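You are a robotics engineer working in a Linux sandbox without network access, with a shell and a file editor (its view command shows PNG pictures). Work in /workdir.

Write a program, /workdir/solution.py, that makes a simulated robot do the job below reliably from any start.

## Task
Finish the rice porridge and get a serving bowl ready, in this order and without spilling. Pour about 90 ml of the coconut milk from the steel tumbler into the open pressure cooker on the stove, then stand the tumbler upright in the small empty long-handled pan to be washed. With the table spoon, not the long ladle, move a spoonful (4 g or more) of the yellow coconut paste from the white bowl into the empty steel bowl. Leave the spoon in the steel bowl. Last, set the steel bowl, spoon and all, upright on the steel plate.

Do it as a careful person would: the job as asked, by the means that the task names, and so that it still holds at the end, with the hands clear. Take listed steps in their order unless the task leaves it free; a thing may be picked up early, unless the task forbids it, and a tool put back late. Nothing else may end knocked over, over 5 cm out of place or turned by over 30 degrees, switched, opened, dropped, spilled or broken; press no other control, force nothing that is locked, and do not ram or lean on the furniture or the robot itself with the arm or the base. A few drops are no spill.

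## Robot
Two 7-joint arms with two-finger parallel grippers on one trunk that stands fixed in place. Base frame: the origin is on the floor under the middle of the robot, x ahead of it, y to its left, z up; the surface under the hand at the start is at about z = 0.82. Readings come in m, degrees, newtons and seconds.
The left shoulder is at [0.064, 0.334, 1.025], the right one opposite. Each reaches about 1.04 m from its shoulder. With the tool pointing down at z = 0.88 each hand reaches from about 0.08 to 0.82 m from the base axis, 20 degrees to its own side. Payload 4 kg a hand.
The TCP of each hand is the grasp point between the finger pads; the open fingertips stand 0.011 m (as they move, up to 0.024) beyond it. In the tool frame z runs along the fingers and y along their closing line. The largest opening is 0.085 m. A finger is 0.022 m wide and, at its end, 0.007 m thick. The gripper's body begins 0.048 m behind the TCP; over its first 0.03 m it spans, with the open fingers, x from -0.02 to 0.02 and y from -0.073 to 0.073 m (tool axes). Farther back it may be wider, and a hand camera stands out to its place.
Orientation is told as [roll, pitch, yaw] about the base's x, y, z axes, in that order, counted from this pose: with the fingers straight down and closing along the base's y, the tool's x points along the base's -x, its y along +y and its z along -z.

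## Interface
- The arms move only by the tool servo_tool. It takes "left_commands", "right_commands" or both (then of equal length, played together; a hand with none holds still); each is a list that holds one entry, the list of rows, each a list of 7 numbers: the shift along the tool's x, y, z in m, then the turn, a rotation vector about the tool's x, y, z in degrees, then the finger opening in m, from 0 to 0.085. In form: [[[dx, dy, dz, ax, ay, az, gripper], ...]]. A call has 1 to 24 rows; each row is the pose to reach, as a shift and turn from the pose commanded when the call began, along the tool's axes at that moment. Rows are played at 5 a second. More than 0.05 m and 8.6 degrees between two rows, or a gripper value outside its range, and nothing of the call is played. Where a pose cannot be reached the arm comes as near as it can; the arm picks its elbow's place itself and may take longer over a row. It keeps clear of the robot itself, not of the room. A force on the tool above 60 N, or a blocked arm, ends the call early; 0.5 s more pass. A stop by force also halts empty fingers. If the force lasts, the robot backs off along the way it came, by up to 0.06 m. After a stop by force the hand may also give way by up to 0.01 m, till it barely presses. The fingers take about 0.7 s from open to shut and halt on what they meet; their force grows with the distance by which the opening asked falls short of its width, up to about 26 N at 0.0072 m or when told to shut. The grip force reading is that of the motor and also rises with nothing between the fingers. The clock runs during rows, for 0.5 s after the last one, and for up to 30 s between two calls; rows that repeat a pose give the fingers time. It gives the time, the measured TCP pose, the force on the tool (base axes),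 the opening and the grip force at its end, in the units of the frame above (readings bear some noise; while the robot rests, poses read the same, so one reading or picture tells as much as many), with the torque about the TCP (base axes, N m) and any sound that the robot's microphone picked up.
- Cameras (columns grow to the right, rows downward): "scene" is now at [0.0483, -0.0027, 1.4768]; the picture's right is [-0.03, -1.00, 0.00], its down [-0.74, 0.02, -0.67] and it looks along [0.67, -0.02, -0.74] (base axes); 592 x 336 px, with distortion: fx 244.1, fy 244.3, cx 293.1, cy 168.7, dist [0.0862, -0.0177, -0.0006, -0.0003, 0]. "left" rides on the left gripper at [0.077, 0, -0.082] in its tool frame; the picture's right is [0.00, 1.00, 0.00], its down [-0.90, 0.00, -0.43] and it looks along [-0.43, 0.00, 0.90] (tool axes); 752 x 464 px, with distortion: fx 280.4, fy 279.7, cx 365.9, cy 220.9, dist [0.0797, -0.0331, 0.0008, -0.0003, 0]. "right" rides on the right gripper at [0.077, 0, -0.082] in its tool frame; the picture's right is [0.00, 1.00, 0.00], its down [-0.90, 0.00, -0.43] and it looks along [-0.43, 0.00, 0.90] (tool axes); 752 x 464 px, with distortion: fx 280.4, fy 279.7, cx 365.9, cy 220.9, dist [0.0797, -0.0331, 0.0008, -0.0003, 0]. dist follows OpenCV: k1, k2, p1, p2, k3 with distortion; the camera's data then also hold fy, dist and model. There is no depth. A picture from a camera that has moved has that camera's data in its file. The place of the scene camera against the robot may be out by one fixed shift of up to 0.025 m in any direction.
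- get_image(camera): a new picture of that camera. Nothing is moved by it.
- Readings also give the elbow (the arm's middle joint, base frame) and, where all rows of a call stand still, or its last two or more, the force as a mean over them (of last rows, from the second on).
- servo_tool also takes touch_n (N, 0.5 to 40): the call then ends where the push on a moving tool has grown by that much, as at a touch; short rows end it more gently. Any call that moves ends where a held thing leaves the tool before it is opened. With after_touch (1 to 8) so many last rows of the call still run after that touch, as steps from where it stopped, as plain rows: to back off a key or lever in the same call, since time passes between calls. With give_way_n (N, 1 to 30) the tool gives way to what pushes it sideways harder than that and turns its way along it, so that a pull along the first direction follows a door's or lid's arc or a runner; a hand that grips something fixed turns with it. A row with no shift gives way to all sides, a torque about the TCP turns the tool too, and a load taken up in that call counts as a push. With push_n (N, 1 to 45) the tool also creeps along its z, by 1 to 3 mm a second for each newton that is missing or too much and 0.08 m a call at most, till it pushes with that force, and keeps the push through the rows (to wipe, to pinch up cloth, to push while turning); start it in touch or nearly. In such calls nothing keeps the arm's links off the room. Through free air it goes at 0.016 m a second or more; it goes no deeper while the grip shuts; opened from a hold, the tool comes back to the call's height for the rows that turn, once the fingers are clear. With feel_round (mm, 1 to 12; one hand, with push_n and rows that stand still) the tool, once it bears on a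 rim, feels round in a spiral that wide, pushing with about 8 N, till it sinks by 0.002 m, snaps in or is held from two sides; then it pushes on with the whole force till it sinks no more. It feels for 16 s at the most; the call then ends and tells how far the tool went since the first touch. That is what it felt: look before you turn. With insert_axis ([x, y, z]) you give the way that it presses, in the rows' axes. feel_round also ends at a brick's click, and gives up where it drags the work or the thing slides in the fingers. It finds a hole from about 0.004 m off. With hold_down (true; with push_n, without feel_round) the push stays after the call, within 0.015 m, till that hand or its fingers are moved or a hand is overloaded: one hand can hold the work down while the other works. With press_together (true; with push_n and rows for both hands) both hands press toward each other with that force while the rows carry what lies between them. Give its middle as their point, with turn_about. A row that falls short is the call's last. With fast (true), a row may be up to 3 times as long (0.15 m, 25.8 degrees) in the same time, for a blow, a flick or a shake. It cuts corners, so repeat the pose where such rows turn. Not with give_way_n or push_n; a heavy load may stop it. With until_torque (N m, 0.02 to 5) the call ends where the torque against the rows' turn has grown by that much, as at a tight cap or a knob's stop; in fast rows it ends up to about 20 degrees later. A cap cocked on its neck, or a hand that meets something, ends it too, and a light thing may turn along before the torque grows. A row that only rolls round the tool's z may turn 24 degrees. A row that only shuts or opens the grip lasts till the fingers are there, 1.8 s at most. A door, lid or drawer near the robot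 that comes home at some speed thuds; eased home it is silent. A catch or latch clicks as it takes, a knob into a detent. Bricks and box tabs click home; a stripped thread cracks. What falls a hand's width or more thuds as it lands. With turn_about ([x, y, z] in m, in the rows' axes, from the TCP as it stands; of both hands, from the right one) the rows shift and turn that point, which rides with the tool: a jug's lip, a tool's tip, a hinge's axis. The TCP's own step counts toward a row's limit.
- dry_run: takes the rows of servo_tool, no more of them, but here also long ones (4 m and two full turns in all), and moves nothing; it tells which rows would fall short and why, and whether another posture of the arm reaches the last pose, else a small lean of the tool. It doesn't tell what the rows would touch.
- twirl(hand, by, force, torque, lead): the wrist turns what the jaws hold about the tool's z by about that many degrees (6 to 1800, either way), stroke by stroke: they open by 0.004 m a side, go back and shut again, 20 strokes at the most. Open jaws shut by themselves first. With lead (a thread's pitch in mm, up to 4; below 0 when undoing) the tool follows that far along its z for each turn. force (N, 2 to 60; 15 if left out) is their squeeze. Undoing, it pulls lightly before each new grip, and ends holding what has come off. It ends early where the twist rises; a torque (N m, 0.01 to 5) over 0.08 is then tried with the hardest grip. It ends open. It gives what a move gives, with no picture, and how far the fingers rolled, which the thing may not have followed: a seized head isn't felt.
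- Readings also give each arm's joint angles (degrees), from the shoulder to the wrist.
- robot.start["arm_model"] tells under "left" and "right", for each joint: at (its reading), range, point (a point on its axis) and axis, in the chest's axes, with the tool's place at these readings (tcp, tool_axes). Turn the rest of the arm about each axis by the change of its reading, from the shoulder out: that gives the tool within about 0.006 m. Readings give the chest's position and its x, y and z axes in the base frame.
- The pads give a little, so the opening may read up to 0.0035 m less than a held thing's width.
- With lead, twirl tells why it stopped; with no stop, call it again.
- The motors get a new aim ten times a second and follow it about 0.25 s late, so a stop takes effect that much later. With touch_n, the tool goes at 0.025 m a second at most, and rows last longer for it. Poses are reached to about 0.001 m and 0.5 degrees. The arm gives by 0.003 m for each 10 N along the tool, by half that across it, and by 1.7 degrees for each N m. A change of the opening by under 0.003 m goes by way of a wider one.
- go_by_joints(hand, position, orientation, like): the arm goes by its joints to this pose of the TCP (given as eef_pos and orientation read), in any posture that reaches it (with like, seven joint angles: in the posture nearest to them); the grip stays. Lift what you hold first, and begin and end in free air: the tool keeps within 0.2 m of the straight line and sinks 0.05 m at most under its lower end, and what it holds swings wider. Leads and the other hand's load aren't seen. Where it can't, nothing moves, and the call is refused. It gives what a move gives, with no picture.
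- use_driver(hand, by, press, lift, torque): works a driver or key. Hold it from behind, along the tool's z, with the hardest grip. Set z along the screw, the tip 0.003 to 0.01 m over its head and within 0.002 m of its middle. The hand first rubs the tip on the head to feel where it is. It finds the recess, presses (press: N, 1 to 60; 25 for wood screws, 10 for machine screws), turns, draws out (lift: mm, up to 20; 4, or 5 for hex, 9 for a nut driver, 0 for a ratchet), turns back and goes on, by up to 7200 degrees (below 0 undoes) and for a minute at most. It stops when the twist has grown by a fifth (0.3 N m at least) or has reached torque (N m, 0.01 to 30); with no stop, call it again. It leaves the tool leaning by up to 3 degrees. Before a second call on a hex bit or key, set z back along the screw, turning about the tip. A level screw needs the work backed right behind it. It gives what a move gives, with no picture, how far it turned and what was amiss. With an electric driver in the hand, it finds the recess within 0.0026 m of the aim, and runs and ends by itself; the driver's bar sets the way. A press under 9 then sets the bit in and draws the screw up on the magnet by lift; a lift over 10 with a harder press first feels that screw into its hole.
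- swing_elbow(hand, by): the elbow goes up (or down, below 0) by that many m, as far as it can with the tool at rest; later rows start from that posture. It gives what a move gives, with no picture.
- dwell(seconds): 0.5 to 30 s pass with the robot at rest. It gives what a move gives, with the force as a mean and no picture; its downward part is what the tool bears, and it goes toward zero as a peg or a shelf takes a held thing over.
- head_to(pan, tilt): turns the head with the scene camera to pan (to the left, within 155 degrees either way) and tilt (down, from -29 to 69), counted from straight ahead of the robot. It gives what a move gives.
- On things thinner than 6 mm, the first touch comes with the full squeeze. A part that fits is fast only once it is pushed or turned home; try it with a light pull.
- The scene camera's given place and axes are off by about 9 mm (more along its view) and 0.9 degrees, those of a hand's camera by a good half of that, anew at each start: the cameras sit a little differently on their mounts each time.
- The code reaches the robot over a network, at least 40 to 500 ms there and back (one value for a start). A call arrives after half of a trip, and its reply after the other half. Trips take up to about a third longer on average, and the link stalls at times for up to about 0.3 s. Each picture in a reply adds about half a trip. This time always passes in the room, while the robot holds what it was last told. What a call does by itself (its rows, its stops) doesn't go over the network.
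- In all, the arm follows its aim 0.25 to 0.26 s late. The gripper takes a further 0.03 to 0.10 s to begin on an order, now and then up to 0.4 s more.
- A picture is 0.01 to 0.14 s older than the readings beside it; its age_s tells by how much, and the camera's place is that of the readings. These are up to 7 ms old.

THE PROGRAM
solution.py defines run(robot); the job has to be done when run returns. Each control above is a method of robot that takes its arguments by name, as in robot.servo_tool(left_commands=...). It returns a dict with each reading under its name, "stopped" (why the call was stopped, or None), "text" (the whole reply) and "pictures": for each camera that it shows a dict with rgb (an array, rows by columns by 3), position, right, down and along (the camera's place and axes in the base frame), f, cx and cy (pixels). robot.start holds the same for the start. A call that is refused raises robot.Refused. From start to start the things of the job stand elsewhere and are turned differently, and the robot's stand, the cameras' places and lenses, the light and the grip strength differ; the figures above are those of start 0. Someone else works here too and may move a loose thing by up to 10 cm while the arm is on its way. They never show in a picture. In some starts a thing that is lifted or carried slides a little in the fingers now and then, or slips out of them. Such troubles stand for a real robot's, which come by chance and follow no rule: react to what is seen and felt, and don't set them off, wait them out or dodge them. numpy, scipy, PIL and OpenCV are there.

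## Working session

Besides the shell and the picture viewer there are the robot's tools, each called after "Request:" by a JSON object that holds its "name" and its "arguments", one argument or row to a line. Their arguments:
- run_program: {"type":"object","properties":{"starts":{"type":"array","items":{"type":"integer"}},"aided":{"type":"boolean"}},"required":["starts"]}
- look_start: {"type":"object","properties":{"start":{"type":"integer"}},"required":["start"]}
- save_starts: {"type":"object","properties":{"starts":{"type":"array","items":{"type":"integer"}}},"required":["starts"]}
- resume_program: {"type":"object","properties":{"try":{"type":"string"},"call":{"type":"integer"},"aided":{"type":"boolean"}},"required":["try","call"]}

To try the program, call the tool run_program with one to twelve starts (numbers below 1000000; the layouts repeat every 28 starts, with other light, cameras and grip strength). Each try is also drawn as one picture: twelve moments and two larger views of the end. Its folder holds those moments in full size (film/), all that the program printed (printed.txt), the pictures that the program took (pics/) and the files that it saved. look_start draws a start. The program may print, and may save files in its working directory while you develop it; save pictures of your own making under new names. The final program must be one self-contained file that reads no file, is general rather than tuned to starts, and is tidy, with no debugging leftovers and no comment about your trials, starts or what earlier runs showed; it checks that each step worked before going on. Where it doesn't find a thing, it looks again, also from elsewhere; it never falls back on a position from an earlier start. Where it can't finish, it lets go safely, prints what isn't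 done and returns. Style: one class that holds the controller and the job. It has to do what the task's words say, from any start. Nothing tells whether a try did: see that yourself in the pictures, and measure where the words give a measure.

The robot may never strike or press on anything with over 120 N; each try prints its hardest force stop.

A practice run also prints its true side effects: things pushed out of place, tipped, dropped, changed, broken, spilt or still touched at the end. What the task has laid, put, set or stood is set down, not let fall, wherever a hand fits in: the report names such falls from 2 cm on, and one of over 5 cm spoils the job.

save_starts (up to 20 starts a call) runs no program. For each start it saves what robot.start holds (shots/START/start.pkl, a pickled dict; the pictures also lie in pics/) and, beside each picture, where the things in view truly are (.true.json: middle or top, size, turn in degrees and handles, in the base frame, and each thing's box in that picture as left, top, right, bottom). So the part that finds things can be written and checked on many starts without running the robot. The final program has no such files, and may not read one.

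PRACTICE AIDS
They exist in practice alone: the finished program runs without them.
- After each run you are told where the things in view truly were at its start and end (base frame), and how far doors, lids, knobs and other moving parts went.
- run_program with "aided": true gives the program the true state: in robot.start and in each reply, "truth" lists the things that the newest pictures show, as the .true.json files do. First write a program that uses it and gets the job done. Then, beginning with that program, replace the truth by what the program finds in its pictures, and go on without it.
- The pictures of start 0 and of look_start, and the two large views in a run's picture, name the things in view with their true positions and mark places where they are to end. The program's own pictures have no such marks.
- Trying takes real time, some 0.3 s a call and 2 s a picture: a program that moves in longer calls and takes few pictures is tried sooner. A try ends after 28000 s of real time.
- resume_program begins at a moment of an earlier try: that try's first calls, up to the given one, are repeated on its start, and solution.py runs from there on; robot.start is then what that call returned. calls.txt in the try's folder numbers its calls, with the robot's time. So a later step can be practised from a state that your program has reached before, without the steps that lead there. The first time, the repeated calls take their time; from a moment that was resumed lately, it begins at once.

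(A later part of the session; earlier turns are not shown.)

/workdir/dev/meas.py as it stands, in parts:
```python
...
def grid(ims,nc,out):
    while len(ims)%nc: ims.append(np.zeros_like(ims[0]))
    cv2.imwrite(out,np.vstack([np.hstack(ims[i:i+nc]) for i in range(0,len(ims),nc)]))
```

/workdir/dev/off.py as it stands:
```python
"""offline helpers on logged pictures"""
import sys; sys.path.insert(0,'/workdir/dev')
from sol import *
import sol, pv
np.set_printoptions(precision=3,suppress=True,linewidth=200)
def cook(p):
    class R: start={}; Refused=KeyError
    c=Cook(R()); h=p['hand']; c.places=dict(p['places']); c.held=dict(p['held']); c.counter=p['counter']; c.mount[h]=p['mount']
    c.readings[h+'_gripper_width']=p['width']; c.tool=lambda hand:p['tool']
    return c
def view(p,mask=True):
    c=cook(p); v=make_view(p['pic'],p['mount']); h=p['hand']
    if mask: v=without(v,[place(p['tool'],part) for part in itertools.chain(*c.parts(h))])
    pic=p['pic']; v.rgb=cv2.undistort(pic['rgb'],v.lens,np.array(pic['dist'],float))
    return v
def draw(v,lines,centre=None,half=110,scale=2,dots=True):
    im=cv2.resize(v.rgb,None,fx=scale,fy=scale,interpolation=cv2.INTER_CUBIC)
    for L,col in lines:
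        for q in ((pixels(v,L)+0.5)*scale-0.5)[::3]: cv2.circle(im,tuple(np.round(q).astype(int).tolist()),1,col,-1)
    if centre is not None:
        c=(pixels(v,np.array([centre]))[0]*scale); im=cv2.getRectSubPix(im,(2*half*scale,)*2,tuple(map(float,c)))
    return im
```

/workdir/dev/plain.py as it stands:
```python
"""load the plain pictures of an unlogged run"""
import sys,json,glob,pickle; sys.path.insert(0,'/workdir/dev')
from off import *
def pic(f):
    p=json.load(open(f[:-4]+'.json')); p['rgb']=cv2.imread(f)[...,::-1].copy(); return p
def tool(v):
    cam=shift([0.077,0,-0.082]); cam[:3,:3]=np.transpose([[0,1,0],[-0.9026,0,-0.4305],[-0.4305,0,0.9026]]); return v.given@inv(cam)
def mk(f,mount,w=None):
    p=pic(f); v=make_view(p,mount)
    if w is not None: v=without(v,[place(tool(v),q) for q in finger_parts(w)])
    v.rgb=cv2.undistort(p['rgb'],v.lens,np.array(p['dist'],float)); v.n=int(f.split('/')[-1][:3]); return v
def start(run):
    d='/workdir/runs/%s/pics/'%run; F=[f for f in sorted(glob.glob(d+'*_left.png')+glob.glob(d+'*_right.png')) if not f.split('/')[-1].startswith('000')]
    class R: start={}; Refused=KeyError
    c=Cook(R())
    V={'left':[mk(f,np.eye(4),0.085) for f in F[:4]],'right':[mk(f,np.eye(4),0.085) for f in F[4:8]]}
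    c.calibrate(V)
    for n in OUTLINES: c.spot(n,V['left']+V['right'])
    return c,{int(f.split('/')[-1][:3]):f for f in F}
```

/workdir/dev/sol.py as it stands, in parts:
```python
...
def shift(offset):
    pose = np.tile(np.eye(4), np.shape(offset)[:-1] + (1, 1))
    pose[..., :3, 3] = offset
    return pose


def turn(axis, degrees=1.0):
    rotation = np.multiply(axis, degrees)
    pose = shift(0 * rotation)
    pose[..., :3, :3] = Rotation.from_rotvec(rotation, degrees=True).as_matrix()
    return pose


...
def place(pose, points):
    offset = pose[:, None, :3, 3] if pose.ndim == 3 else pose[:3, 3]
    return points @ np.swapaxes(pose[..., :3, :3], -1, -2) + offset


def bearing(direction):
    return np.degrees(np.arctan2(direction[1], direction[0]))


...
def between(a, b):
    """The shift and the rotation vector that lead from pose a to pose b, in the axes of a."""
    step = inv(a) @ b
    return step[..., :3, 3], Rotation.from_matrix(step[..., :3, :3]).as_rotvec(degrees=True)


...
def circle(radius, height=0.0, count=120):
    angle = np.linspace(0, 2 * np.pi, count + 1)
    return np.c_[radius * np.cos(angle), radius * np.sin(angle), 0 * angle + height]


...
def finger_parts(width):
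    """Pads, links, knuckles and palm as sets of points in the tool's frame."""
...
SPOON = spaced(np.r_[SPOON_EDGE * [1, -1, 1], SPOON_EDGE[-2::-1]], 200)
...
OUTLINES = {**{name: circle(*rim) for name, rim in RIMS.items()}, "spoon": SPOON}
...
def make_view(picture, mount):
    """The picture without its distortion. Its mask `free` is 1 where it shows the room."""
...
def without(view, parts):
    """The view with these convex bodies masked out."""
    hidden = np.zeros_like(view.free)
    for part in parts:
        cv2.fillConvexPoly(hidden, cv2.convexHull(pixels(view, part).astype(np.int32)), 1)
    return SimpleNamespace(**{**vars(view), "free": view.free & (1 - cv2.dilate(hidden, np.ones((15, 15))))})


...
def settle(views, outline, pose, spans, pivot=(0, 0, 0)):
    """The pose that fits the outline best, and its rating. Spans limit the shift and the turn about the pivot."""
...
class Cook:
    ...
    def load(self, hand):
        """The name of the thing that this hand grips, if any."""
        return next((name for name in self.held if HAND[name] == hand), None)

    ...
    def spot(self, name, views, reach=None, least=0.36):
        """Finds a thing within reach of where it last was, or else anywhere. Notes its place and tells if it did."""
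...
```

```bash
cd /workdir && cat > dev/t36.py <<'EOF'
from plain import *
c,F=start('034_start1026')
v=mk(F[151],c.mount['left'],0.03); c.spot('steel bowl',[v],0.015)
t=tool(v); grasp=t@shift(0.07*Z); grip=inv(grasp)@c.places['steel bowl']; first=grip@turn(Z,bearing(grip[1,:3])+90)
O=OUTLINES['steel bowl']; ims=[]
for n in (157,163,170):
    v=mk(F[n],c.mount['left']); t=tool(v); L=[]
    for spans,col in (([0.012,0,0.012,15,15,0],(255,0,0)),([0.012,0.003,0.012,20,15,0],(0,255,0))):
        h=first
        for it in range(3):
            p,r=settle([v],O,t@h,spans,place(inv(h),0.012*Z)); h=inv(t)@p
            print(n,spans,between(first,h),'%.2f'%r,p[:3,3],p[:3,2])
        L.append((place(p,circle(.066,.051,400)),col))
    ims.append(draw(v,L,scale=1))
pv.grid(ims,2,'/workdir/out/a.png')
EOF
python3 dev/t36.py
```

```text
157 [0.012, 0, 0.012, 15, 15, 0] (array([ 0.003,  0.008, -0.015]), array([10., -3., -0.])) 0.28 [0.356 0.404 0.845] [-0.171  0.021  0.985]
157 [0.012, 0, 0.012, 15, 15, 0] (array([ 0.003,  0.008, -0.015]), array([10., -3., -0.])) 0.28 [0.356 0.404 0.845] [-0.171  0.021  0.985]
157 [0.012, 0, 0.012, 15, 15, 0] (array([ 0.003,  0.008, -0.015]), array([10., -3., -0.])) 0.28 [0.356 0.404 0.845] [-0.171  0.021  0.985]
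157 [0.012, 0.003, 0.012, 20, 15, 0] (array([ 0.002,  0.008, -0.016]), array([10., -3., -0.])) 0.27 [0.355 0.405 0.845] [-0.171  0.021  0.985]
157 [0.012, 0.003, 0.012, 20, 15, 0] (array([ 0.002,  0.008, -0.016]), array([10., -3., -0.])) 0.27 [0.355 0.405 0.845] [-0.171  0.021  0.985]
157 [0.012, 0.003, 0.012, 20, 15, 0] (array([ 0.002,  0.008, -0.016]), array([10., -3., -0.])) 0.27 [0.355 0.405 0.845] [-0.171  0.021  0.985]
163 [0.012, 0, 0.012, 15, 15, 0] (array([-0.01 , -0.004,  0.015]), array([-6.25, 10.75,  0.  ])) 0.19 [ 0.371 -0.182  0.931] [0.108 0.106 0.988]
163 [0.012, 0, 0.012, 15, 15, 0] (array([-0.01 , -0.004,  0.015]), array([-6.25, 10.75,  0.  ])) 0.19 [ 0.371 -0.182  0.931] [0.108 0.106 0.988]
163 [0.012, 0, 0.012, 15, 15, 0] (array([-0.01 , -0.004,  0.015]), array([-6.25, 10.75,  0.  ])) 0.19 [ 0.371 -0.182  0.931] [0.108 0.106 0.988]
163 [0.012, 0.003, 0.012, 20, 15, 0] (array([ 0.001,  0.005, -0.016]), array([10.  , -0.75, -0.  ])) 0.20 [ 0.38  -0.202  0.905] [-0.175  0.298  0.938]
163 [0.012, 0.003, 0.012, 20, 15, 0] (array([ 0.001,  0.005, -0.016]), array([10.  , -0.75, -0.  ])) 0.21 [ 0.38  -0.202  0.905] [-0.175  0.298  0.938]
163 [0.012, 0.003, 0.012, 20, 15, 0] (array([ 0.001,  0.005, -0.016]), array([10.  , -0.75, -0.  ])) 0.21 [ 0.38  -0.202  0.905] [-0.175  0.298  0.938]
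170 [0.012, 0, 0.012, 15, 15, 0] (array([-0.014, -0.003,  0.018]), array([-5., 15., -0.])) 0.20 [ 0.371 -0.184  0.924] [ 0.086 -0.001  0.996]
170 [0.012, 0, 0.012, 15, 15, 0] (array([-0.014, -0.003,  0.018]), array([-5., 15., -0.])) 0.20 [ 0.371 -0.184  0.924] [ 0.086 -0.001  0.996]
170 [0.012, 0, 0.012, 15, 15, 0] (array([-0.014, -0.003,  0.018]), array([-5., 15., -0.])) 0.20 [ 0.371 -0.184  0.924] [ 0.086 -0.001  0.996]
170 [0.012, 0.003, 0.012, 20, 15, 0] (array([-0.   , -0.001, -0.006]), array([-0.   , -1.875, -0.   ])) 0.22 [ 0.372 -0.203  0.905] [0.002 0.291 0.957]
170 [0.012, 0.003, 0.012, 20, 15, 0] (array([-0.   , -0.002, -0.007]), array([-0.   , -1.875, -0.   ])) 0.24 [ 0.372 -0.203  0.904] [0.002 0.291 0.957]
170 [0.012, 0.003, 0.012, 20, 15, 0] (array([-0.   , -0.002, -0.007]), array([-0.   , -1.875, -0.   ])) 0.24 [ 0.372 -0.203  0.904] [0.002 0.291 0.957]
```

```bash
cd /workdir && ls runs/034_start1020/pics | grep png | tr '\n' ' '; sed -n 30,80p runs/034_start1020/calls.txt | tr '\n' ';'; ls runs/035_start1020; cat runs/035_start1020/printed.txt | cut -c1-300 | head -60
```

```text
000_left.png 000_right.png 000_scene.png 007_left.png 011_left.png 015_left.png 019_left.png 024_right.png 028_right.png 032_right.png 036_right.png 045_right.png 048_right.png 055_right.png 058_right.png 063_right.png 072_right.png 079_right.png 084_right.png 087_right.png 092_right.png 095_right.png 102_right.png 107_right.png 110_right.png 113_right.png 118_right.png 121_right.png 125_right.png 129_right.png 136_right.png 139_right.png 143_right.png 146_right.png 152_right.png 155_right.png 165_right.png 169_right.png 172_right.png 177_right.png 180_right.png 187_right.png 190_right.png 193_right.png 197_right.png 201_right.png 206_right.png 209_right.png 213_right.png 216_right.png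 223_right.png 226_right.png 229_right.png 233_right.png 30 87.7 s dry_run;31 92.7 s servo_tool;32 94.0 s dwell;33 94.3 s get_image;34 96.2 s servo_tool;35 97.6 s dwell;36 97.9 s get_image;37 102.0 s servo_tool;38 104.1 s servo_tool;39 106.8 s servo_tool;40 108.2 s dwell;41 108.4 s get_image;42 110.3 s dwell;43 110.5 s get_image;44 112.2 s dry_run;45 116.4 s servo_tool;46 117.7 s dwell;47 118.0 s get_image;48 122.4 s servo_tool;49 127.0 s servo_tool;50 132.7 s dwell;51 134.7 s servo_tool;52 138.9 s servo_tool;53 140.3 s dwell;54 140.6 s get_image;55 142.3 s dry_run;56 144.6 s servo_tool;57 145.9 s servo_tool;58 147.5 s servo_tool;59 148.8 s dwell;60 149.1 s get_image;61 149.8 s dry_run;62 152.2 s servo_tool;63 153.6 s dwell;64 153.8 s get_image;65 156.2 s servo_tool;66 157.5 s dwell;67 157.8 s get_image;68 158.9 s dry_run;69 161.2 s servo_tool;70 162.6 s dwell;71 162.8 s get_image;72 165.5 s servo_tool;73 166.9 s dwell;74 167.1 s get_image;75 168.0 s dry_run;76 171.6 s servo_tool;77 177.1 s go_by_joints;78 178.1 s servo_tool;79 179.4 s dwell;80 179.7 s get_image;calls.txt
film
film.png
printed.txt
solution.py
time: 144.6
left_eef_pos: [0.5302, 0.6499, 1.1201]
left_orientation: [0.1, 9.7, -145.2]
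left_force: [0.0, 0.2, 0.0]
left_ft_torque: [0.03, -0.01, 0.0]
left_gripper_width: 0.085
left_grasp_force: 0.0
left_joint angles: [-36.8, 29.1, -4.8, 55.0, 2.6, 86.2, -2.0]
left_elbow: [0.2235, 0.4573, 1.393]
right_eef_pos: [0.7613, -0.0899, 1.2012]
right_orientation: [-0.7, 53.5, -149.8]
right_force: [0.4, 0.9, 1.6]
right_ft_torque: [-0.11, 0.16, 0.04]
right_gripper_width: 0.0
right_grasp_force: 13.7
right_joint angles: [4.1, 27.4, -15.2, 66.1, -11.2, 36.0, 22.2]
right_elbow: [0.2519, -0.3219, 1.3988]
right joints allow a turn about the tool's z of: [220.0, -190.0]
chest position: [-0.0002, 0.0001, 1.025]
chest axes: [[1.0, -0.0001, 0.0001], [0.0001, 1.0, 0.0], [-0.0001, 0.0, 1.0]]
head pan, tilt: [-0.5, 42.7]
heard: thud
stopped in row 8 (right hand): the held thing left the tool; the commanded pose is now the measured one
```

```bash
cd /workdir && cat > dev/t37.py <<'EOF'
from plain import *
c,F=start('034_start1020')
ims=[]
for n in (55,58,63,72):
    v=mk(F[n],c.mount['right']); t=tool(v); print(n,t[:3,3],Rotation.from_matrix((t@turn(Y,180))[:3,:3]).as_euler('xyz',degrees=True))
    ims.append(v.rgb[100:,150:600])
pv.grid(ims,2,'/workdir/out/a.png')
EOF
python3 dev/t37.py; grep -h 'grip tumbler' runs/0[2-3]*/log.txt | awk '{ if ($0 ~ /\[ *-?[0-9.]+ +-?[0-9.]+ +-?[0-9.]+ *\]/) print }' | python3 -c "
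import sys,re,numpy as np
n=0
for l in sys.stdin:
    d=np.array(re.search(r'\[(.*?)\]',l).group(1).split(),float); n+=1
    if np.linalg.norm(d)>5.5: print(l.rstrip()[:170])
print(n)"
```

```text
55 [ 0.574 -0.01   0.921] [ -0.567  53.131 -70.138]
58 [ 0.574 -0.01   0.921] [ -0.565  53.128 -70.134]
63 [ 0.814 -0.04   1.158] [   0.002   53.078 -133.925]
72 [ 0.809 -0.041  1.16 ] [  -0.078   52.854 -134.344]
   grip tumbler [-2.972  0.075  7.226] [0.    6.061 0.   ] w 0.0617 milk 56.7 err [-1.239 -0.321 -0.856] tilt 6/6
221
```

View /workdir/out/a.png

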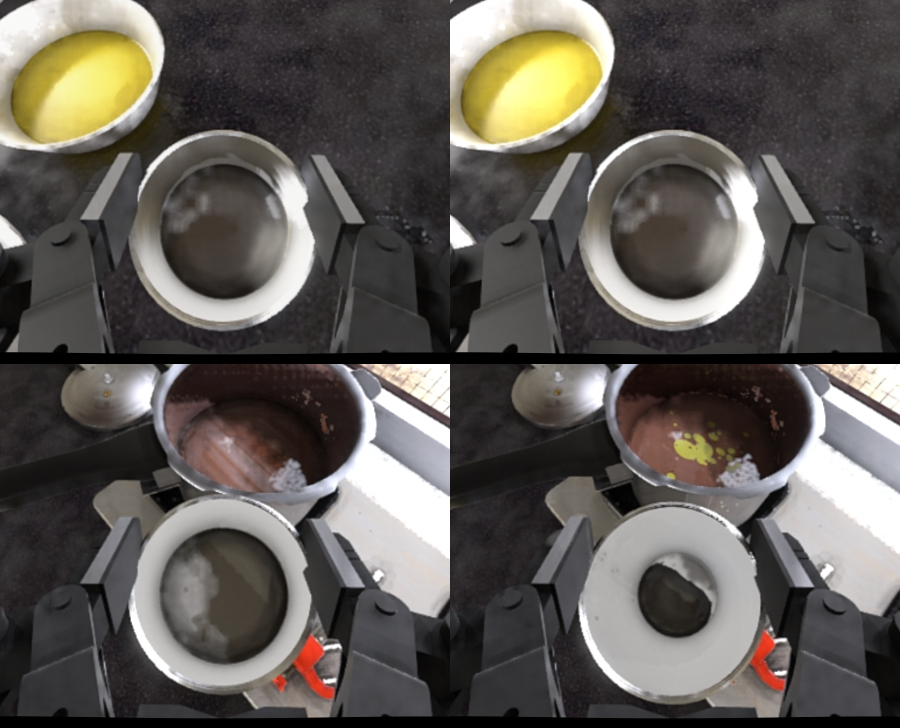

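```bash
cd /workdir && ls runs/034_start1018/pics | grep png | tr '\n' ' '; sed -n 74,135p runs/034_start1018/calls.txt | tr '\n' ';'; grep -n -A14 '== move_paste' runs/036_start1018/log.txt | cut -c1-200
```

```text
000_left.png 000_right.png 000_scene.png 007_left.png 011_left.png 015_left.png 019_left.png 024_right.png 028_right.png 032_right.png 036_right.png 045_right.png 048_right.png 054_right.png 057_right.png 063_right.png 072_right.png 079_right.png 087_right.png 091_right.png 100_left.png 104_left.png 114_left.png 118_left.png 122_left.png 126_left.png 129_left.png 143_left.png 147_left.png 157_left.png 163_left.png 167_left.png 174_left.png 177_left.png 183_left.png 186_left.png 191_left.png 197_left.png 201_left.png 204_left.png 208_left.png 212_left.png 214_left.png 218_left.png 222_left.png 225_left.png 229_left.png 232_left.png 237_left.png 240_left.png 245_left.png 249_left.png 257_left.png 260_left.png 74 174.3 s servo_tool;75 174.6 s dry_run;76 178.3 s servo_tool;77 179.5 s dwell;78 179.6 s get_image;79 182.0 s servo_tool;80 183.2 s dwell;81 183.4 s get_image;82 185.8 s servo_tool;83 187.6 s servo_tool;84 188.9 s servo_tool;85 190.1 s servo_tool;86 191.4 s servo_tool;87 193.0 s servo_tool;88 194.4 s servo_tool;89 195.6 s dwell;90 195.8 s get_image;91 196.7 s dry_run;92 198.6 s servo_tool;93 199.8 s dwell;94 199.9 s get_image;95 202.1 s servo_tool;96 203.3 s dwell;97 203.5 s get_image;98 205.0 s dry_run;99 206.6 s servo_tool;100 207.9 s dwell;101 208.0 s get_image;102 210.4 s servo_tool;103 211.7 s dwell;104 211.8 s get_image;105 213.7 s servo_tool;106 215.2 s servo_tool;107 217.1 s servo_tool;108 218.4 s servo_tool;109 219.6 s servo_tool;110 220.9 s servo_tool;111 222.7 s servo_tool;112 224.0 s servo_tool;113 225.2 s servo_tool;114 227.1 s servo_tool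;115 228.3 s dwell;116 228.4 s get_image;117 229.6 s dry_run;118 234.7 s servo_tool;119 235.9 s dwell;120 236.0 s get_image;121 239.2 s servo_tool;122 242.8 s servo_tool;123 246.2 s servo_tool;124 250.9 s dwell;125 253.5 s dry_run;126 258.1 s servo_tool;127 259.4 s dwell;128 259.6 s get_image;129 264.9 s servo_tool;130 268.6 s dwell;131 272.5 s servo_tool;132 273.7 s dwell;133 273.8 s get_image;134 274.9 s dry_run;135 278.0 s servo_tool;49:171 == move_paste call 73
50-172 go way near 0.0
51-176 at spoon heading 82 pitch 28 near 0.0 [66.5, 15.4, 27.4, 106.9, 17.3, 75.2, -128.3]
52-177 pic 17 left call 78
53-   spot spoon 1 0.015 True 0.68 [0.351 0.25 ] 80 err [0.559 1.268] yaw 80
54-181 pic 18 left call 81
55-   spot spoon 1 0.015 True 0.67 [0.352 0.249] 81 err [1.741 0.484] yaw 80
56-186 stop stopped in row 6 (left hand): the force on the tool changed by as much [[0.3444, 0.2098, 0.8462], [-0.3, -0.5, 0.8], 0.0241]
57-191 pic 19 left call 88
58-   grip spoon [-0.916  0.683  0.454] [-0.   -0.75  0.  ] w 0.0105  err [ 0.462 -0.839  1.163] tilt 0/1
59-191 go way near 0.0
60-198 at white bowl heading 10 pitch 27 near 0.0 [78.6, 19.3, 8.4, 110.0, 31.6, 50.6, -101.3]
61-199 pic 20 left call 92
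62-   grip spoon [ 0.821 -0.933 -0.364] [0.    0.625 0.   ] w 0.0105  err [ 0.454 -1.03   1.119] tilt 1/1
63-   spot white bowl 1 0.015 True 0.80 [0.393 0.002] 0 err [-0.49 -1.22] yaw -175
```

```bash
cd /workdir && cat > dev/t38.py <<'EOF'
from plain import *
c,F=start('034_start1018'); print(c.places['spoon'][:3,3],bearing(c.places['spoon'][:3,0]))
ims=[]
for n in (100,104,114,118,122,126):
    v=mk(F[n],c.mount['left'],0.024); t=tool(v)
    ok=c.spot('spoon',[v],0.03); P=c.places['spoon']; print(n,t[:3,3],ok,'%.2f'%c.seen[1],P[:3,3],bearing(P[:3,0]))
    ims.append(draw(v,[(place(P,SPOON),(255,0,0))],scale=1)[:,180:580])
pv.grid(ims,3,'/workdir/out/a.png')
EOF
python3 dev/t38.py
```

```text
[0.351 0.249 0.821] 82.20833333333333
100 [0.346 0.208 0.994] True 0.69 [0.351 0.251 0.821] 80.49999999999999
104 [0.343 0.21  0.895] True 0.68 [0.351 0.25  0.821] 81.33333333333333
114 [0.343 0.211 0.894] False 0.23 [0.351 0.25  0.821] 81.33333333333333
118 [0.424 0.1   0.996] True 0.36 [0.338 0.272 0.821] -78.58333333333336
122 [0.243 0.132 0.997] True 0.41 [0.315 0.246 0.821] -99.75
126 [0.359 0.143 0.994] False 0.34 [0.315 0.246 0.821] -99.75
```

View /workdir/out/a.png

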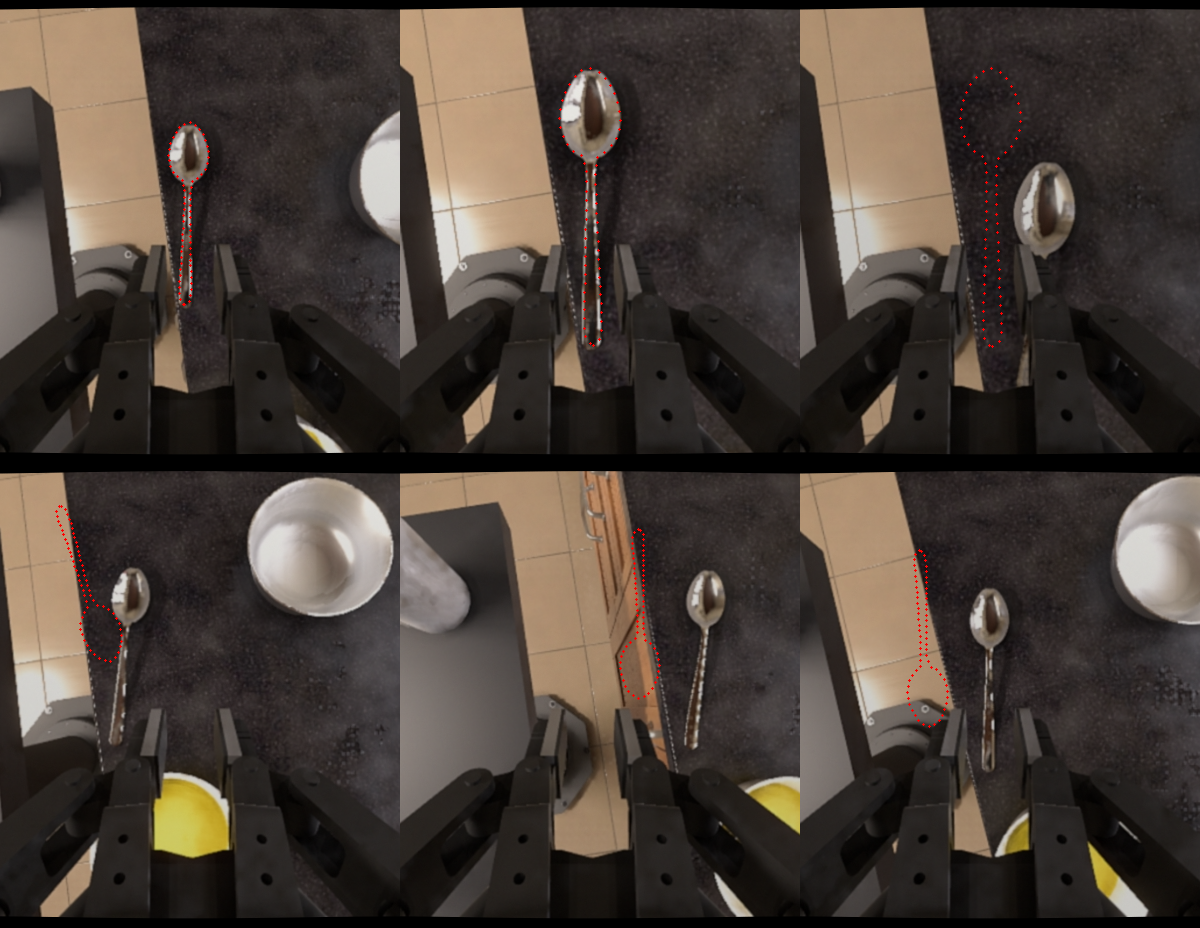

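```bash
cd /workdir && cat > dev/t39.py <<'EOF'
"""in-hand fit of the steel bowl: variants"""
from plain import *
import time
S=[s for s in pickle.load(open('/workdir/out/bowlgrips.pkl','rb')) if s['run'][:3]>='019' and 'steel bowl' in s['T']]
S=S[::2]
O=OUTLINES['steel bowl']
def fit(v,t,h,spans,least,n=4):
    for _ in range(n):
        p,r=settle([v],O,t@h,spans,place(inv(h),0.012*Z))
        g=inv(t)@p if r>least else h; d=norm((g@inv(h))[:3,3]); h=g
        if d<0.006: break
    return h,r
V={'old':(False,[0.012,0.003,0.012,0,15,0],0.15),'oldmask':(True,[0.012,0.003,0.012,0,15,0],0.15),
   'droop':(True,[0.012,0,0.012,12,15,0],0.15),'both':(True,[0.012,0.003,0.012,12,12,0],0.15)}
R={k:[] for k in V}; rng=np.random.default_rng(0)
for s in S:
    s['pic']['rgb']=cv2.imdecode(s['pic']['rgb'],1); t=s['tool']
    v0=make_view(s['pic'],s['mount']); v1=without(v0,[place(t,q) for q in finger_parts(s['width'])])
    tr=s['T']['steel bowl']
    for k,(m,spans,least) in V.items():
        h,r=fit(v1 if m else v0,t,s['held']['steel bowl'],spans,least); P=t@h
        pv_=place(inv(h),0.012*Z); sg=np.sign(pv_[1])
        # a start that is off, as if the bowl had slid and drooped since
        h0=shift(-0.012*h[:3,2]*-1)@h@shift(pv_)@turn(X,-10*sg)@inv(shift(pv_))
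        h2,r2=fit(v1 if m else v0,t,h0,spans,least); P2=t@h2
        R[k].append([r,norm(place(P,0.025*Z)-tr[0])*1000,abs(np.degrees(np.arccos(min(1,P[2,2])))-tr[2]),r2,norm(place(P2,0.025*Z)-tr[0])*1000,abs(np.degrees(np.arccos(min(1,P2[2,2])))-tr[2])])
for k in V:
    a=np.array(R[k]); print(k,len(a)); print(np.percentile(a,[0,10,50,90,97,100],axis=0).T)
EOF
time python3 dev/t39.py
```

```text
old 75
[[ 0.206  0.237  0.286  0.341  0.363  0.372]
 [ 0.18   0.932  1.912  3.423  5.13   9.532]
 [ 0.006  0.213  0.768  1.643  1.92   2.254]
 [ 0.128  0.158  0.192  0.247  0.257  0.265]
 [ 8.158 11.986 20.915 30.112 34.896 43.149]
 [ 0.42  10.023 17.847 23.068 30.782 34.31 ]]
oldmask 75
[[ 0.248  0.32   0.374  0.461  0.497  0.522]
 [ 0.502  1.04   2.166  4.311  5.891 10.697]
 [ 0.006  0.119  0.684  1.64   2.036  2.688]
 [ 0.123  0.172  0.205  0.248  0.302  0.4  ]
 [ 4.511  9.219 16.262 27.24  29.864 33.61 ]
 [ 0.242  8.753 14.238 21.384 23.591 24.176]]
droop 75
[[ 0.266  0.347  0.401  0.465  0.508  0.525]
 [ 0.824  1.141  2.795  5.458  6.143  9.72 ]
 [ 0.     0.161  0.831  1.981  2.746  4.818]
 [ 0.195  0.295  0.379  0.447  0.472  0.477]
 [ 2.188  4.55   7.734 10.95  37.009 43.477]
 [ 0.124  0.709  2.064  4.22  25.913 31.221]]
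both 75
[[ 0.291  0.345  0.399  0.474  0.502  0.528]
 [ 0.651  1.245  2.745  6.107  7.515  7.953]
 [ 0.012  0.098  0.797  2.301  2.921  3.509]
 [ 0.238  0.313  0.377  0.445  0.494  0.511]
 [ 1.401  2.793  7.857 11.318 12.617 43.42 ]
 [ 0.063  0.533  2.195  3.542  3.796 26.75 ]]
real	3m38.164s
user	2m41.281s
sys	0m38.287s
```

```bash
cd /workdir && cat > dev/t40.py <<'EOF'
from plain import *
c,F=start('034_start1026')
v=mk(F[151],c.mount['left'],0.03); c.spot('steel bowl',[v],0.015)
t=tool(v); grasp=t@shift(0.07*Z); grip=inv(grasp)@c.places['steel bowl']; first=grip@turn(Z,bearing(grip[1,:3])+90)
O=OUTLINES['steel bowl']; ims=[]
for n in (157,163,170):
    v=mk(F[n],c.mount['left'],0.0026); t=tool(v); L=[]
    for spans,col in (([0.012,0.003,0.012,0,15,0],(0,0,255)),([0.012,0,0.012,12,15,0],(255,0,0)),([0.012,0.003,0.012,12,12,0],(0,255,0))):
        h=first
        for it in range(2):
            p,r=settle([v],O,t@h,spans,place(inv(h),0.012*Z)); h=inv(t)@p
            print(n,spans,between(first,h),'%.2f'%r,p[:3,3],p[:3,2])
        L.append((place(p,circle(.066,.051,400)),col))
    v.rgb=(v.rgb*(0.5+0.5*v.free[...,None])).astype(np.uint8)
    ims.append(draw(v,L,scale=1)[80:,250:700])
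pv.grid(ims,3,'/workdir/out/a.png')
EOF
python3 dev/t40.py
```

```text
157 [0.012, 0.003, 0.012, 0, 15, 0] (array([-0.013, -0.002,  0.012]), array([ 0., 19.,  0.])) 0.21 [0.343 0.418 0.873] [ 0.062 -0.323  0.944]
157 [0.012, 0.003, 0.012, 0, 15, 0] (array([-0.013, -0.002,  0.012]), array([-0., 19.,  0.])) 0.21 [0.343 0.418 0.873] [ 0.062 -0.323  0.944]
157 [0.012, 0, 0.012, 12, 15, 0] (array([ 0.002,  0.008, -0.015]), array([10.2, -3. , -0. ])) 0.39 [0.356 0.405 0.846] [-0.175  0.02   0.984]
157 [0.012, 0, 0.012, 12, 15, 0] (array([ 0.002,  0.008, -0.015]), array([10.2, -3. , -0. ])) 0.39 [0.356 0.405 0.846] [-0.175  0.02   0.984]
157 [0.012, 0.003, 0.012, 12, 12, 0] (array([ 0.002,  0.009, -0.014]), array([11.1, -2.4, -0. ])) 0.37 [0.356 0.405 0.847] [-0.188  0.008  0.982]
157 [0.012, 0.003, 0.012, 12, 12, 0] (array([ 0.003,  0.008, -0.015]), array([10.2  , -3.296, -0.106])) 0.39 [0.356 0.405 0.846] [-0.176  0.026  0.984]
163 [0.012, 0.003, 0.012, 0, 15, 0] (array([-0.013,  0.002,  0.014]), array([ 0. , 13.5, -0. ])) 0.16 [ 0.377 -0.179  0.929] [-0.     0.059  0.998]
163 [0.012, 0.003, 0.012, 0, 15, 0] (array([-0.014,  0.001,  0.022]), array([ 0.  , 14.75, -0.  ])) 0.19 [ 0.376 -0.176  0.937] [-0.     0.038  0.999]
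163 [0.012, 0, 0.012, 12, 15, 0] (array([ 0.002,  0.008, -0.014]), array([ 9.8 , -2.75, -0.  ])) 0.26 [ 0.383 -0.202  0.907] [-0.172  0.331  0.928]
163 [0.012, 0, 0.012, 12, 15, 0] (array([ 0.002,  0.008, -0.014]), array([ 9.8 , -2.75, -0.  ])) 0.26 [ 0.383 -0.202  0.907] [-0.172  0.331  0.928]
163 [0.012, 0.003, 0.012, 12, 12, 0] (array([ 0.002,  0.007, -0.015]), array([ 9.6, -2.4, -0. ])) 0.27 [ 0.382 -0.202  0.906] [-0.168  0.326  0.93 ]
163 [0.012, 0.003, 0.012, 12, 12, 0] (array([ 0.002,  0.007, -0.015]), array([ 9.6, -2.4, -0. ])) 0.27 [ 0.382 -0.202  0.906] [-0.168  0.326  0.93 ]
170 [0.012, 0.003, 0.012, 0, 15, 0] (array([ 0.   ,  0.001, -0.005]), array([-0. , -3.5, -0. ])) 0.28 [ 0.374 -0.203  0.906] [0.003 0.318 0.948]
170 [0.012, 0.003, 0.012, 0, 15, 0] (array([ 0.   ,  0.001, -0.005]), array([-0. , -3.5, -0. ])) 0.28 [ 0.374 -0.203  0.906] [0.003 0.318 0.948]
170 [0.012, 0, 0.012, 12, 15, 0] (array([-0.   ,  0.001, -0.004]), array([ 1.8 , -2.75, -0.  ])) 0.28 [ 0.375 -0.202  0.907] [-0.029  0.305  0.952]
170 [0.012, 0, 0.012, 12, 15, 0] (array([-0.   ,  0.001, -0.004]), array([ 1.2  , -2.75 , -0.014])) 0.29 [ 0.375 -0.202  0.907] [-0.018  0.305  0.952]
170 [0.012, 0.003, 0.012, 12, 12, 0] (array([-0.   , -0.   , -0.005]), array([ 0.9, -3.3, -0. ])) 0.30 [ 0.374 -0.203  0.906] [-0.013  0.314  0.949]
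170 [0.012, 0.003, 0.012, 12, 12, 0] (array([-0.   , -0.   , -0.005]), array([ 0.9, -3.3, -0. ])) 0.30 [ 0.374 -0.203  0.906] [-0.013  0.314  0.949]
```

View /workdir/out/a.png

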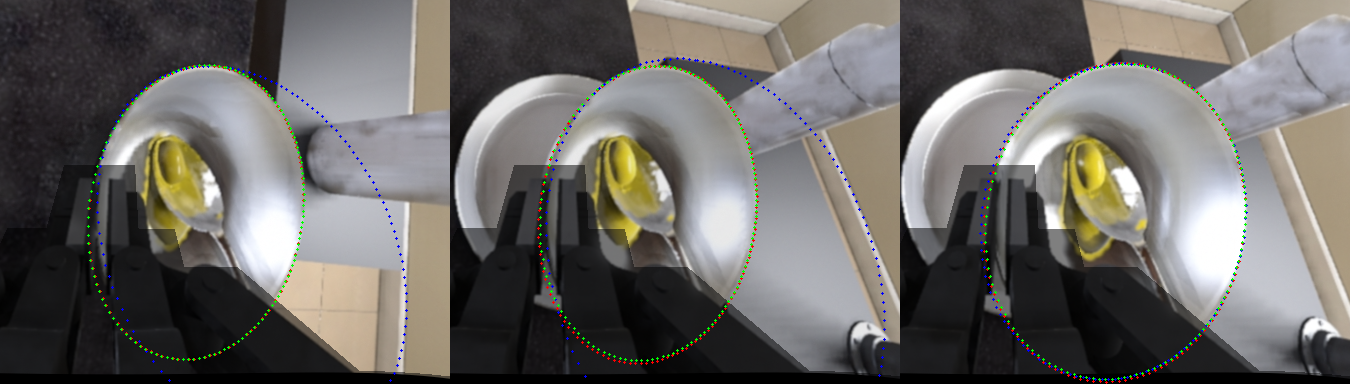

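```bash
cd /workdir && cat > dev/t41.py <<'EOF'
"""in-hand fit of the steel bowl: frame along the pads"""
from plain import *
O=OUTLINES['steel bowl']
def fit(v,t,h,spans,least,sq,piv,n=4):
    for _ in range(n):
        f=h@turn(X,bearing(h[1,1:3])) if sq else h
        p,r=settle([v],place(inv(f)@h,O),t@f,spans,place(inv(f),piv*Z))
        s=inv(t)@p@inv(f) if r>least else np.eye(4); h=s@h
        if norm(s[:3,3])<0.006: break
    return h,r
V={'both':([0.012,0.003,0.012,12,12,0],0.22,0,0.012),'sq12':([0.012,0,0.012,15,15,0],0.22,1,0.012),'sq0':([0.012,0,0.012,15,15,0],0.22,1,0.0),'sq12y':([0.012,0.002,0.012,14,12,0],0.22,1,0.012)}
c,F=start('034_start1026')
v=mk(F[151],c.mount['left'],0.03); c.spot('steel bowl',[v],0.015)
t=tool(v); grasp=t@shift(0.07*Z); grip=inv(grasp)@c.places['steel bowl']; first=grip@turn(Z,bearing(grip[1,:3])+90)
for n in (157,163,170):
    v=mk(F[n],c.mount['left'],0.0026); t=tool(v)
    for k in V:
        h,r=fit(v,t,first,*V[k]); print(n,k,between(first,h),'%.2f'%r,(t@h)[:3,3])
S=[s for s in pickle.load(open('/workdir/out/bowlgrips.pkl','rb')) if s['run'][:3]>='019' and 'steel bowl' in s['T']][::2]
R={k:[] for k in V}
for s in S:
    s['pic']['rgb']=cv2.imdecode(s['pic']['rgb'],1); t=s['tool']
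    v0=make_view(s['pic'],s['mount']); v1=without(v0,[place(t,q) for q in finger_parts(s['width'])]); tr=s['T']['steel bowl']
    for k in V:
        h,r=fit(v1,t,s['held']['steel bowl'],*V[k]); P=t@h
        f=h@turn(X,bearing(h[1,1:3])); pv_=place(inv(h),0.012*Z); sg=np.sign(pv_[1])
        up=f[:3,2]*np.sign(f[:3,2]@h[:3,2])
        h0=shift(0.009*up)@h@shift(pv_)@turn(X,-10*sg)@inv(shift(pv_))
        h2,r2=fit(v1,t,h0,*V[k]); P2=t@h2
        R[k].append([r,norm(place(P,0.025*Z)-tr[0])*1000,abs(np.degrees(np.arccos(min(1,P[2,2])))-tr[2]),r2,norm(place(P2,0.025*Z)-tr[0])*1000,abs(np.degrees(np.arccos(min(1,P2[2,2])))-tr[2])])
for k in V:
    a=np.array(R[k]); print(k,len(a)); print(np.percentile(a,[0,10,50,90,97,100],axis=0).T)
EOF
time python3 dev/t41.py
```

```text
157 both (array([ 0.002,  0.009, -0.014]), array([11.1, -2.4, -0. ])) 0.37 [0.356 0.405 0.847]
157 sq12 (array([ 0.003,  0.004, -0.019]), array([ 8.752, -1.214,  0.309])) 0.41 [0.351 0.403 0.842]
157 sq0 (array([ 0.003,  0.007, -0.017]), array([ 9.25 , -3.11 ,  0.944])) 0.41 [0.354 0.404 0.844]
157 sq12y (array([ 0.002,  0.006, -0.016]), array([11.2  , -0.861,  0.261])) 0.33 [0.354 0.404 0.845]
163 both (array([ 0.002,  0.007, -0.015]), array([ 9.6, -2.4, -0. ])) 0.27 [ 0.382 -0.202  0.906]
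163 sq12 (array([ 0.003,  0.005, -0.017]), array([ 9.253, -1.939,  0.502])) 0.26 [ 0.38  -0.203  0.905]
163 sq0 (array([ 0.002,  0.007, -0.015]), array([ 9.25 , -3.588,  1.089])) 0.28 [ 0.382 -0.202  0.906]
163 sq12y (array([ 0.001,  0.011, -0.011]), array([11.2  , -3.445,  1.046])) 0.26 [ 0.386 -0.2    0.91 ]
170 both (array([-0.   , -0.   , -0.005]), array([ 0.9, -3.3, -0. ])) 0.30 [ 0.374 -0.203  0.906]
170 sq12 (array([-0.   , -0.001, -0.006]), array([ 0.75 , -2.153,  0.654])) 0.31 [ 0.373 -0.203  0.905]
170 sq0 (array([ 0.   , -0.002, -0.007]), array([ 0.   , -2.871,  0.871])) 0.31 [ 0.372 -0.204  0.905]
170 sq12y (array([-0.   , -0.002, -0.007]), array([-0.   , -2.297,  0.697])) 0.31 [ 0.372 -0.203  0.905]
both 75
[[0.291 0.345 0.399 0.474 0.502 0.528]
 [0.651 1.245 2.745 6.107 7.515 7.953]
 [0.012 0.098 0.797 2.301 2.921 3.509]
 [0.279 0.354 0.4   0.47  0.505 0.528]
 [0.401 1.349 2.894 6.707 7.943 8.331]
 [0.025 0.22  0.986 2.35  3.143 3.901]]
sq12 75
[[ 0.272  0.323  0.394  0.461  0.496  0.519]
 [ 0.538  1.665  3.879  6.963  8.292 12.462]
 [ 0.005  0.319  1.004  2.443  3.28   3.799]
 [ 0.267  0.324  0.387  0.449  0.488  0.498]
 [ 0.716  2.37   6.154  9.141 10.542 11.618]
 [ 0.01   0.376  1.843  3.044  3.952  4.307]]
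sq0 75
[[ 0.187  0.319  0.384  0.457  0.488  0.507]
 [ 0.589  1.433  3.526  6.343  8.74  12.668]
 [ 0.052  0.23   1.01   2.308  3.054  3.216]
 [ 0.264  0.327  0.396  0.463  0.501  0.52 ]
 [ 0.591  1.361  3.115  6.87   8.369 13.134]
 [ 0.012  0.119  0.926  1.948  2.556  3.509]]
sq12y 75
[[ 0.284  0.321  0.392  0.457  0.494  0.515]
 [ 0.545  1.117  3.323  7.287  9.395 12.618]
 [ 0.     0.153  0.779  2.134  3.185  4.175]
 [ 0.25   0.3    0.383  0.45   0.465  0.505]
 [ 0.896  1.557  2.922  7.477  9.942 14.721]
 [ 0.004  0.093  0.811  2.13   2.874  5.25 ]]
real	1m52.689s
user	2m6.088s
sys	0m5.262s
```

```bash
cd /workdir && grep -h 'spot tumbler' runs/0[1-3]*/log.txt | awk '$5=="True"{print $3,$4,$6}' | python3 -c "
import sys,collections,numpy as np
D=collections.defaultdict(list)
for l in sys.stdin:
    a=l.split(); D[a[0],a[1]].append(float(a[2]))
for k,v in D.items(): print(k,len(v),np.percentile(v,[0,5,50,100]))"
cat > dev/t42.py <<'EOF'
from plain import *
c,F=start('034_start1020'); N=[n for n in sorted(F) if n>=79]
V={n:mk(F[n],c.mount['right'],0.085) for n in N}
print([(n,np.round(tool(V[n])[:3,3],2).tolist()) for n in N[:24]])
for group,reach in (((84,87),0.13),((84,87,92,95),0.25),((84,87,92,95,102,107,110,113),None),((121,125),0.13),((121,125,129,136),0.25)):
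    c.places['tumbler']=shift([0.76,-0.09,c.counter]); ok=c.spot('tumbler',[V[n] for n in group],reach); print(group,ok,'%.2f'%c.seen[1],c.seen[2][:2,3])
EOF
python3 dev/t42.py
```

```text
('8', 'None') 107 [0.57  0.703 0.77  0.84 ]
('1', '0.015') 197 [0.46  0.638 0.75  0.81 ]
('2', '0.015') 71 [0.35  0.445 0.57  0.68 ]
('2', '0.13') 4 [0.68  0.695 0.795 0.81 ]
[(79, [0.76, -0.09, 1.2]), (84, [0.76, -0.25, 1.02]), (87, [0.61, -0.14, 1.02]), (92, [0.62, -0.25, 1.12]), (95, [0.57, -0.01, 1.12]), (102, [0.53, -0.65, 1.12]), (107, [0.83, -0.18, 1.02]), (110, [0.71, -0.05, 1.02]), (113, [0.71, -0.05, 1.02]), (118, [0.84, -0.06, 1.02]), (121, [0.72, 0.08, 1.02]), (125, [0.8, -0.1, 1.12]), (129, [0.67, 0.11, 1.12]), (136, [0.46, -0.38, 1.18]), (139, [0.5, -0.24, 1.18]), (143, [0.57, -0.25, 1.26]), (146, [0.44, -0.42, 1.15]), (152, [0.48, -0.13, 0.97]), (155, [0.46, -0.06, 0.92]), (165, [0.53, -0.65, 1.12]), (169, [0.59, -0.09, 1.02]), (172, [0.42, -0.15, 1.02]), (177, [0.61, -0.14, 1.12]), (180, [0.37, -0.19, 1.12])]
(84, 87) False 0.20 [ 0.808 -0.082]
(84, 87, 92, 95) True 0.45 [ 0.872 -0.022]
(84, 87, 92, 95, 102, 107, 110, 113) False 0.34 [0.482 0.018]
(121, 125) False 0.35 [ 0.874 -0.018]
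(121, 125, 129, 136) False 0.35 [ 0.874 -0.018]
```

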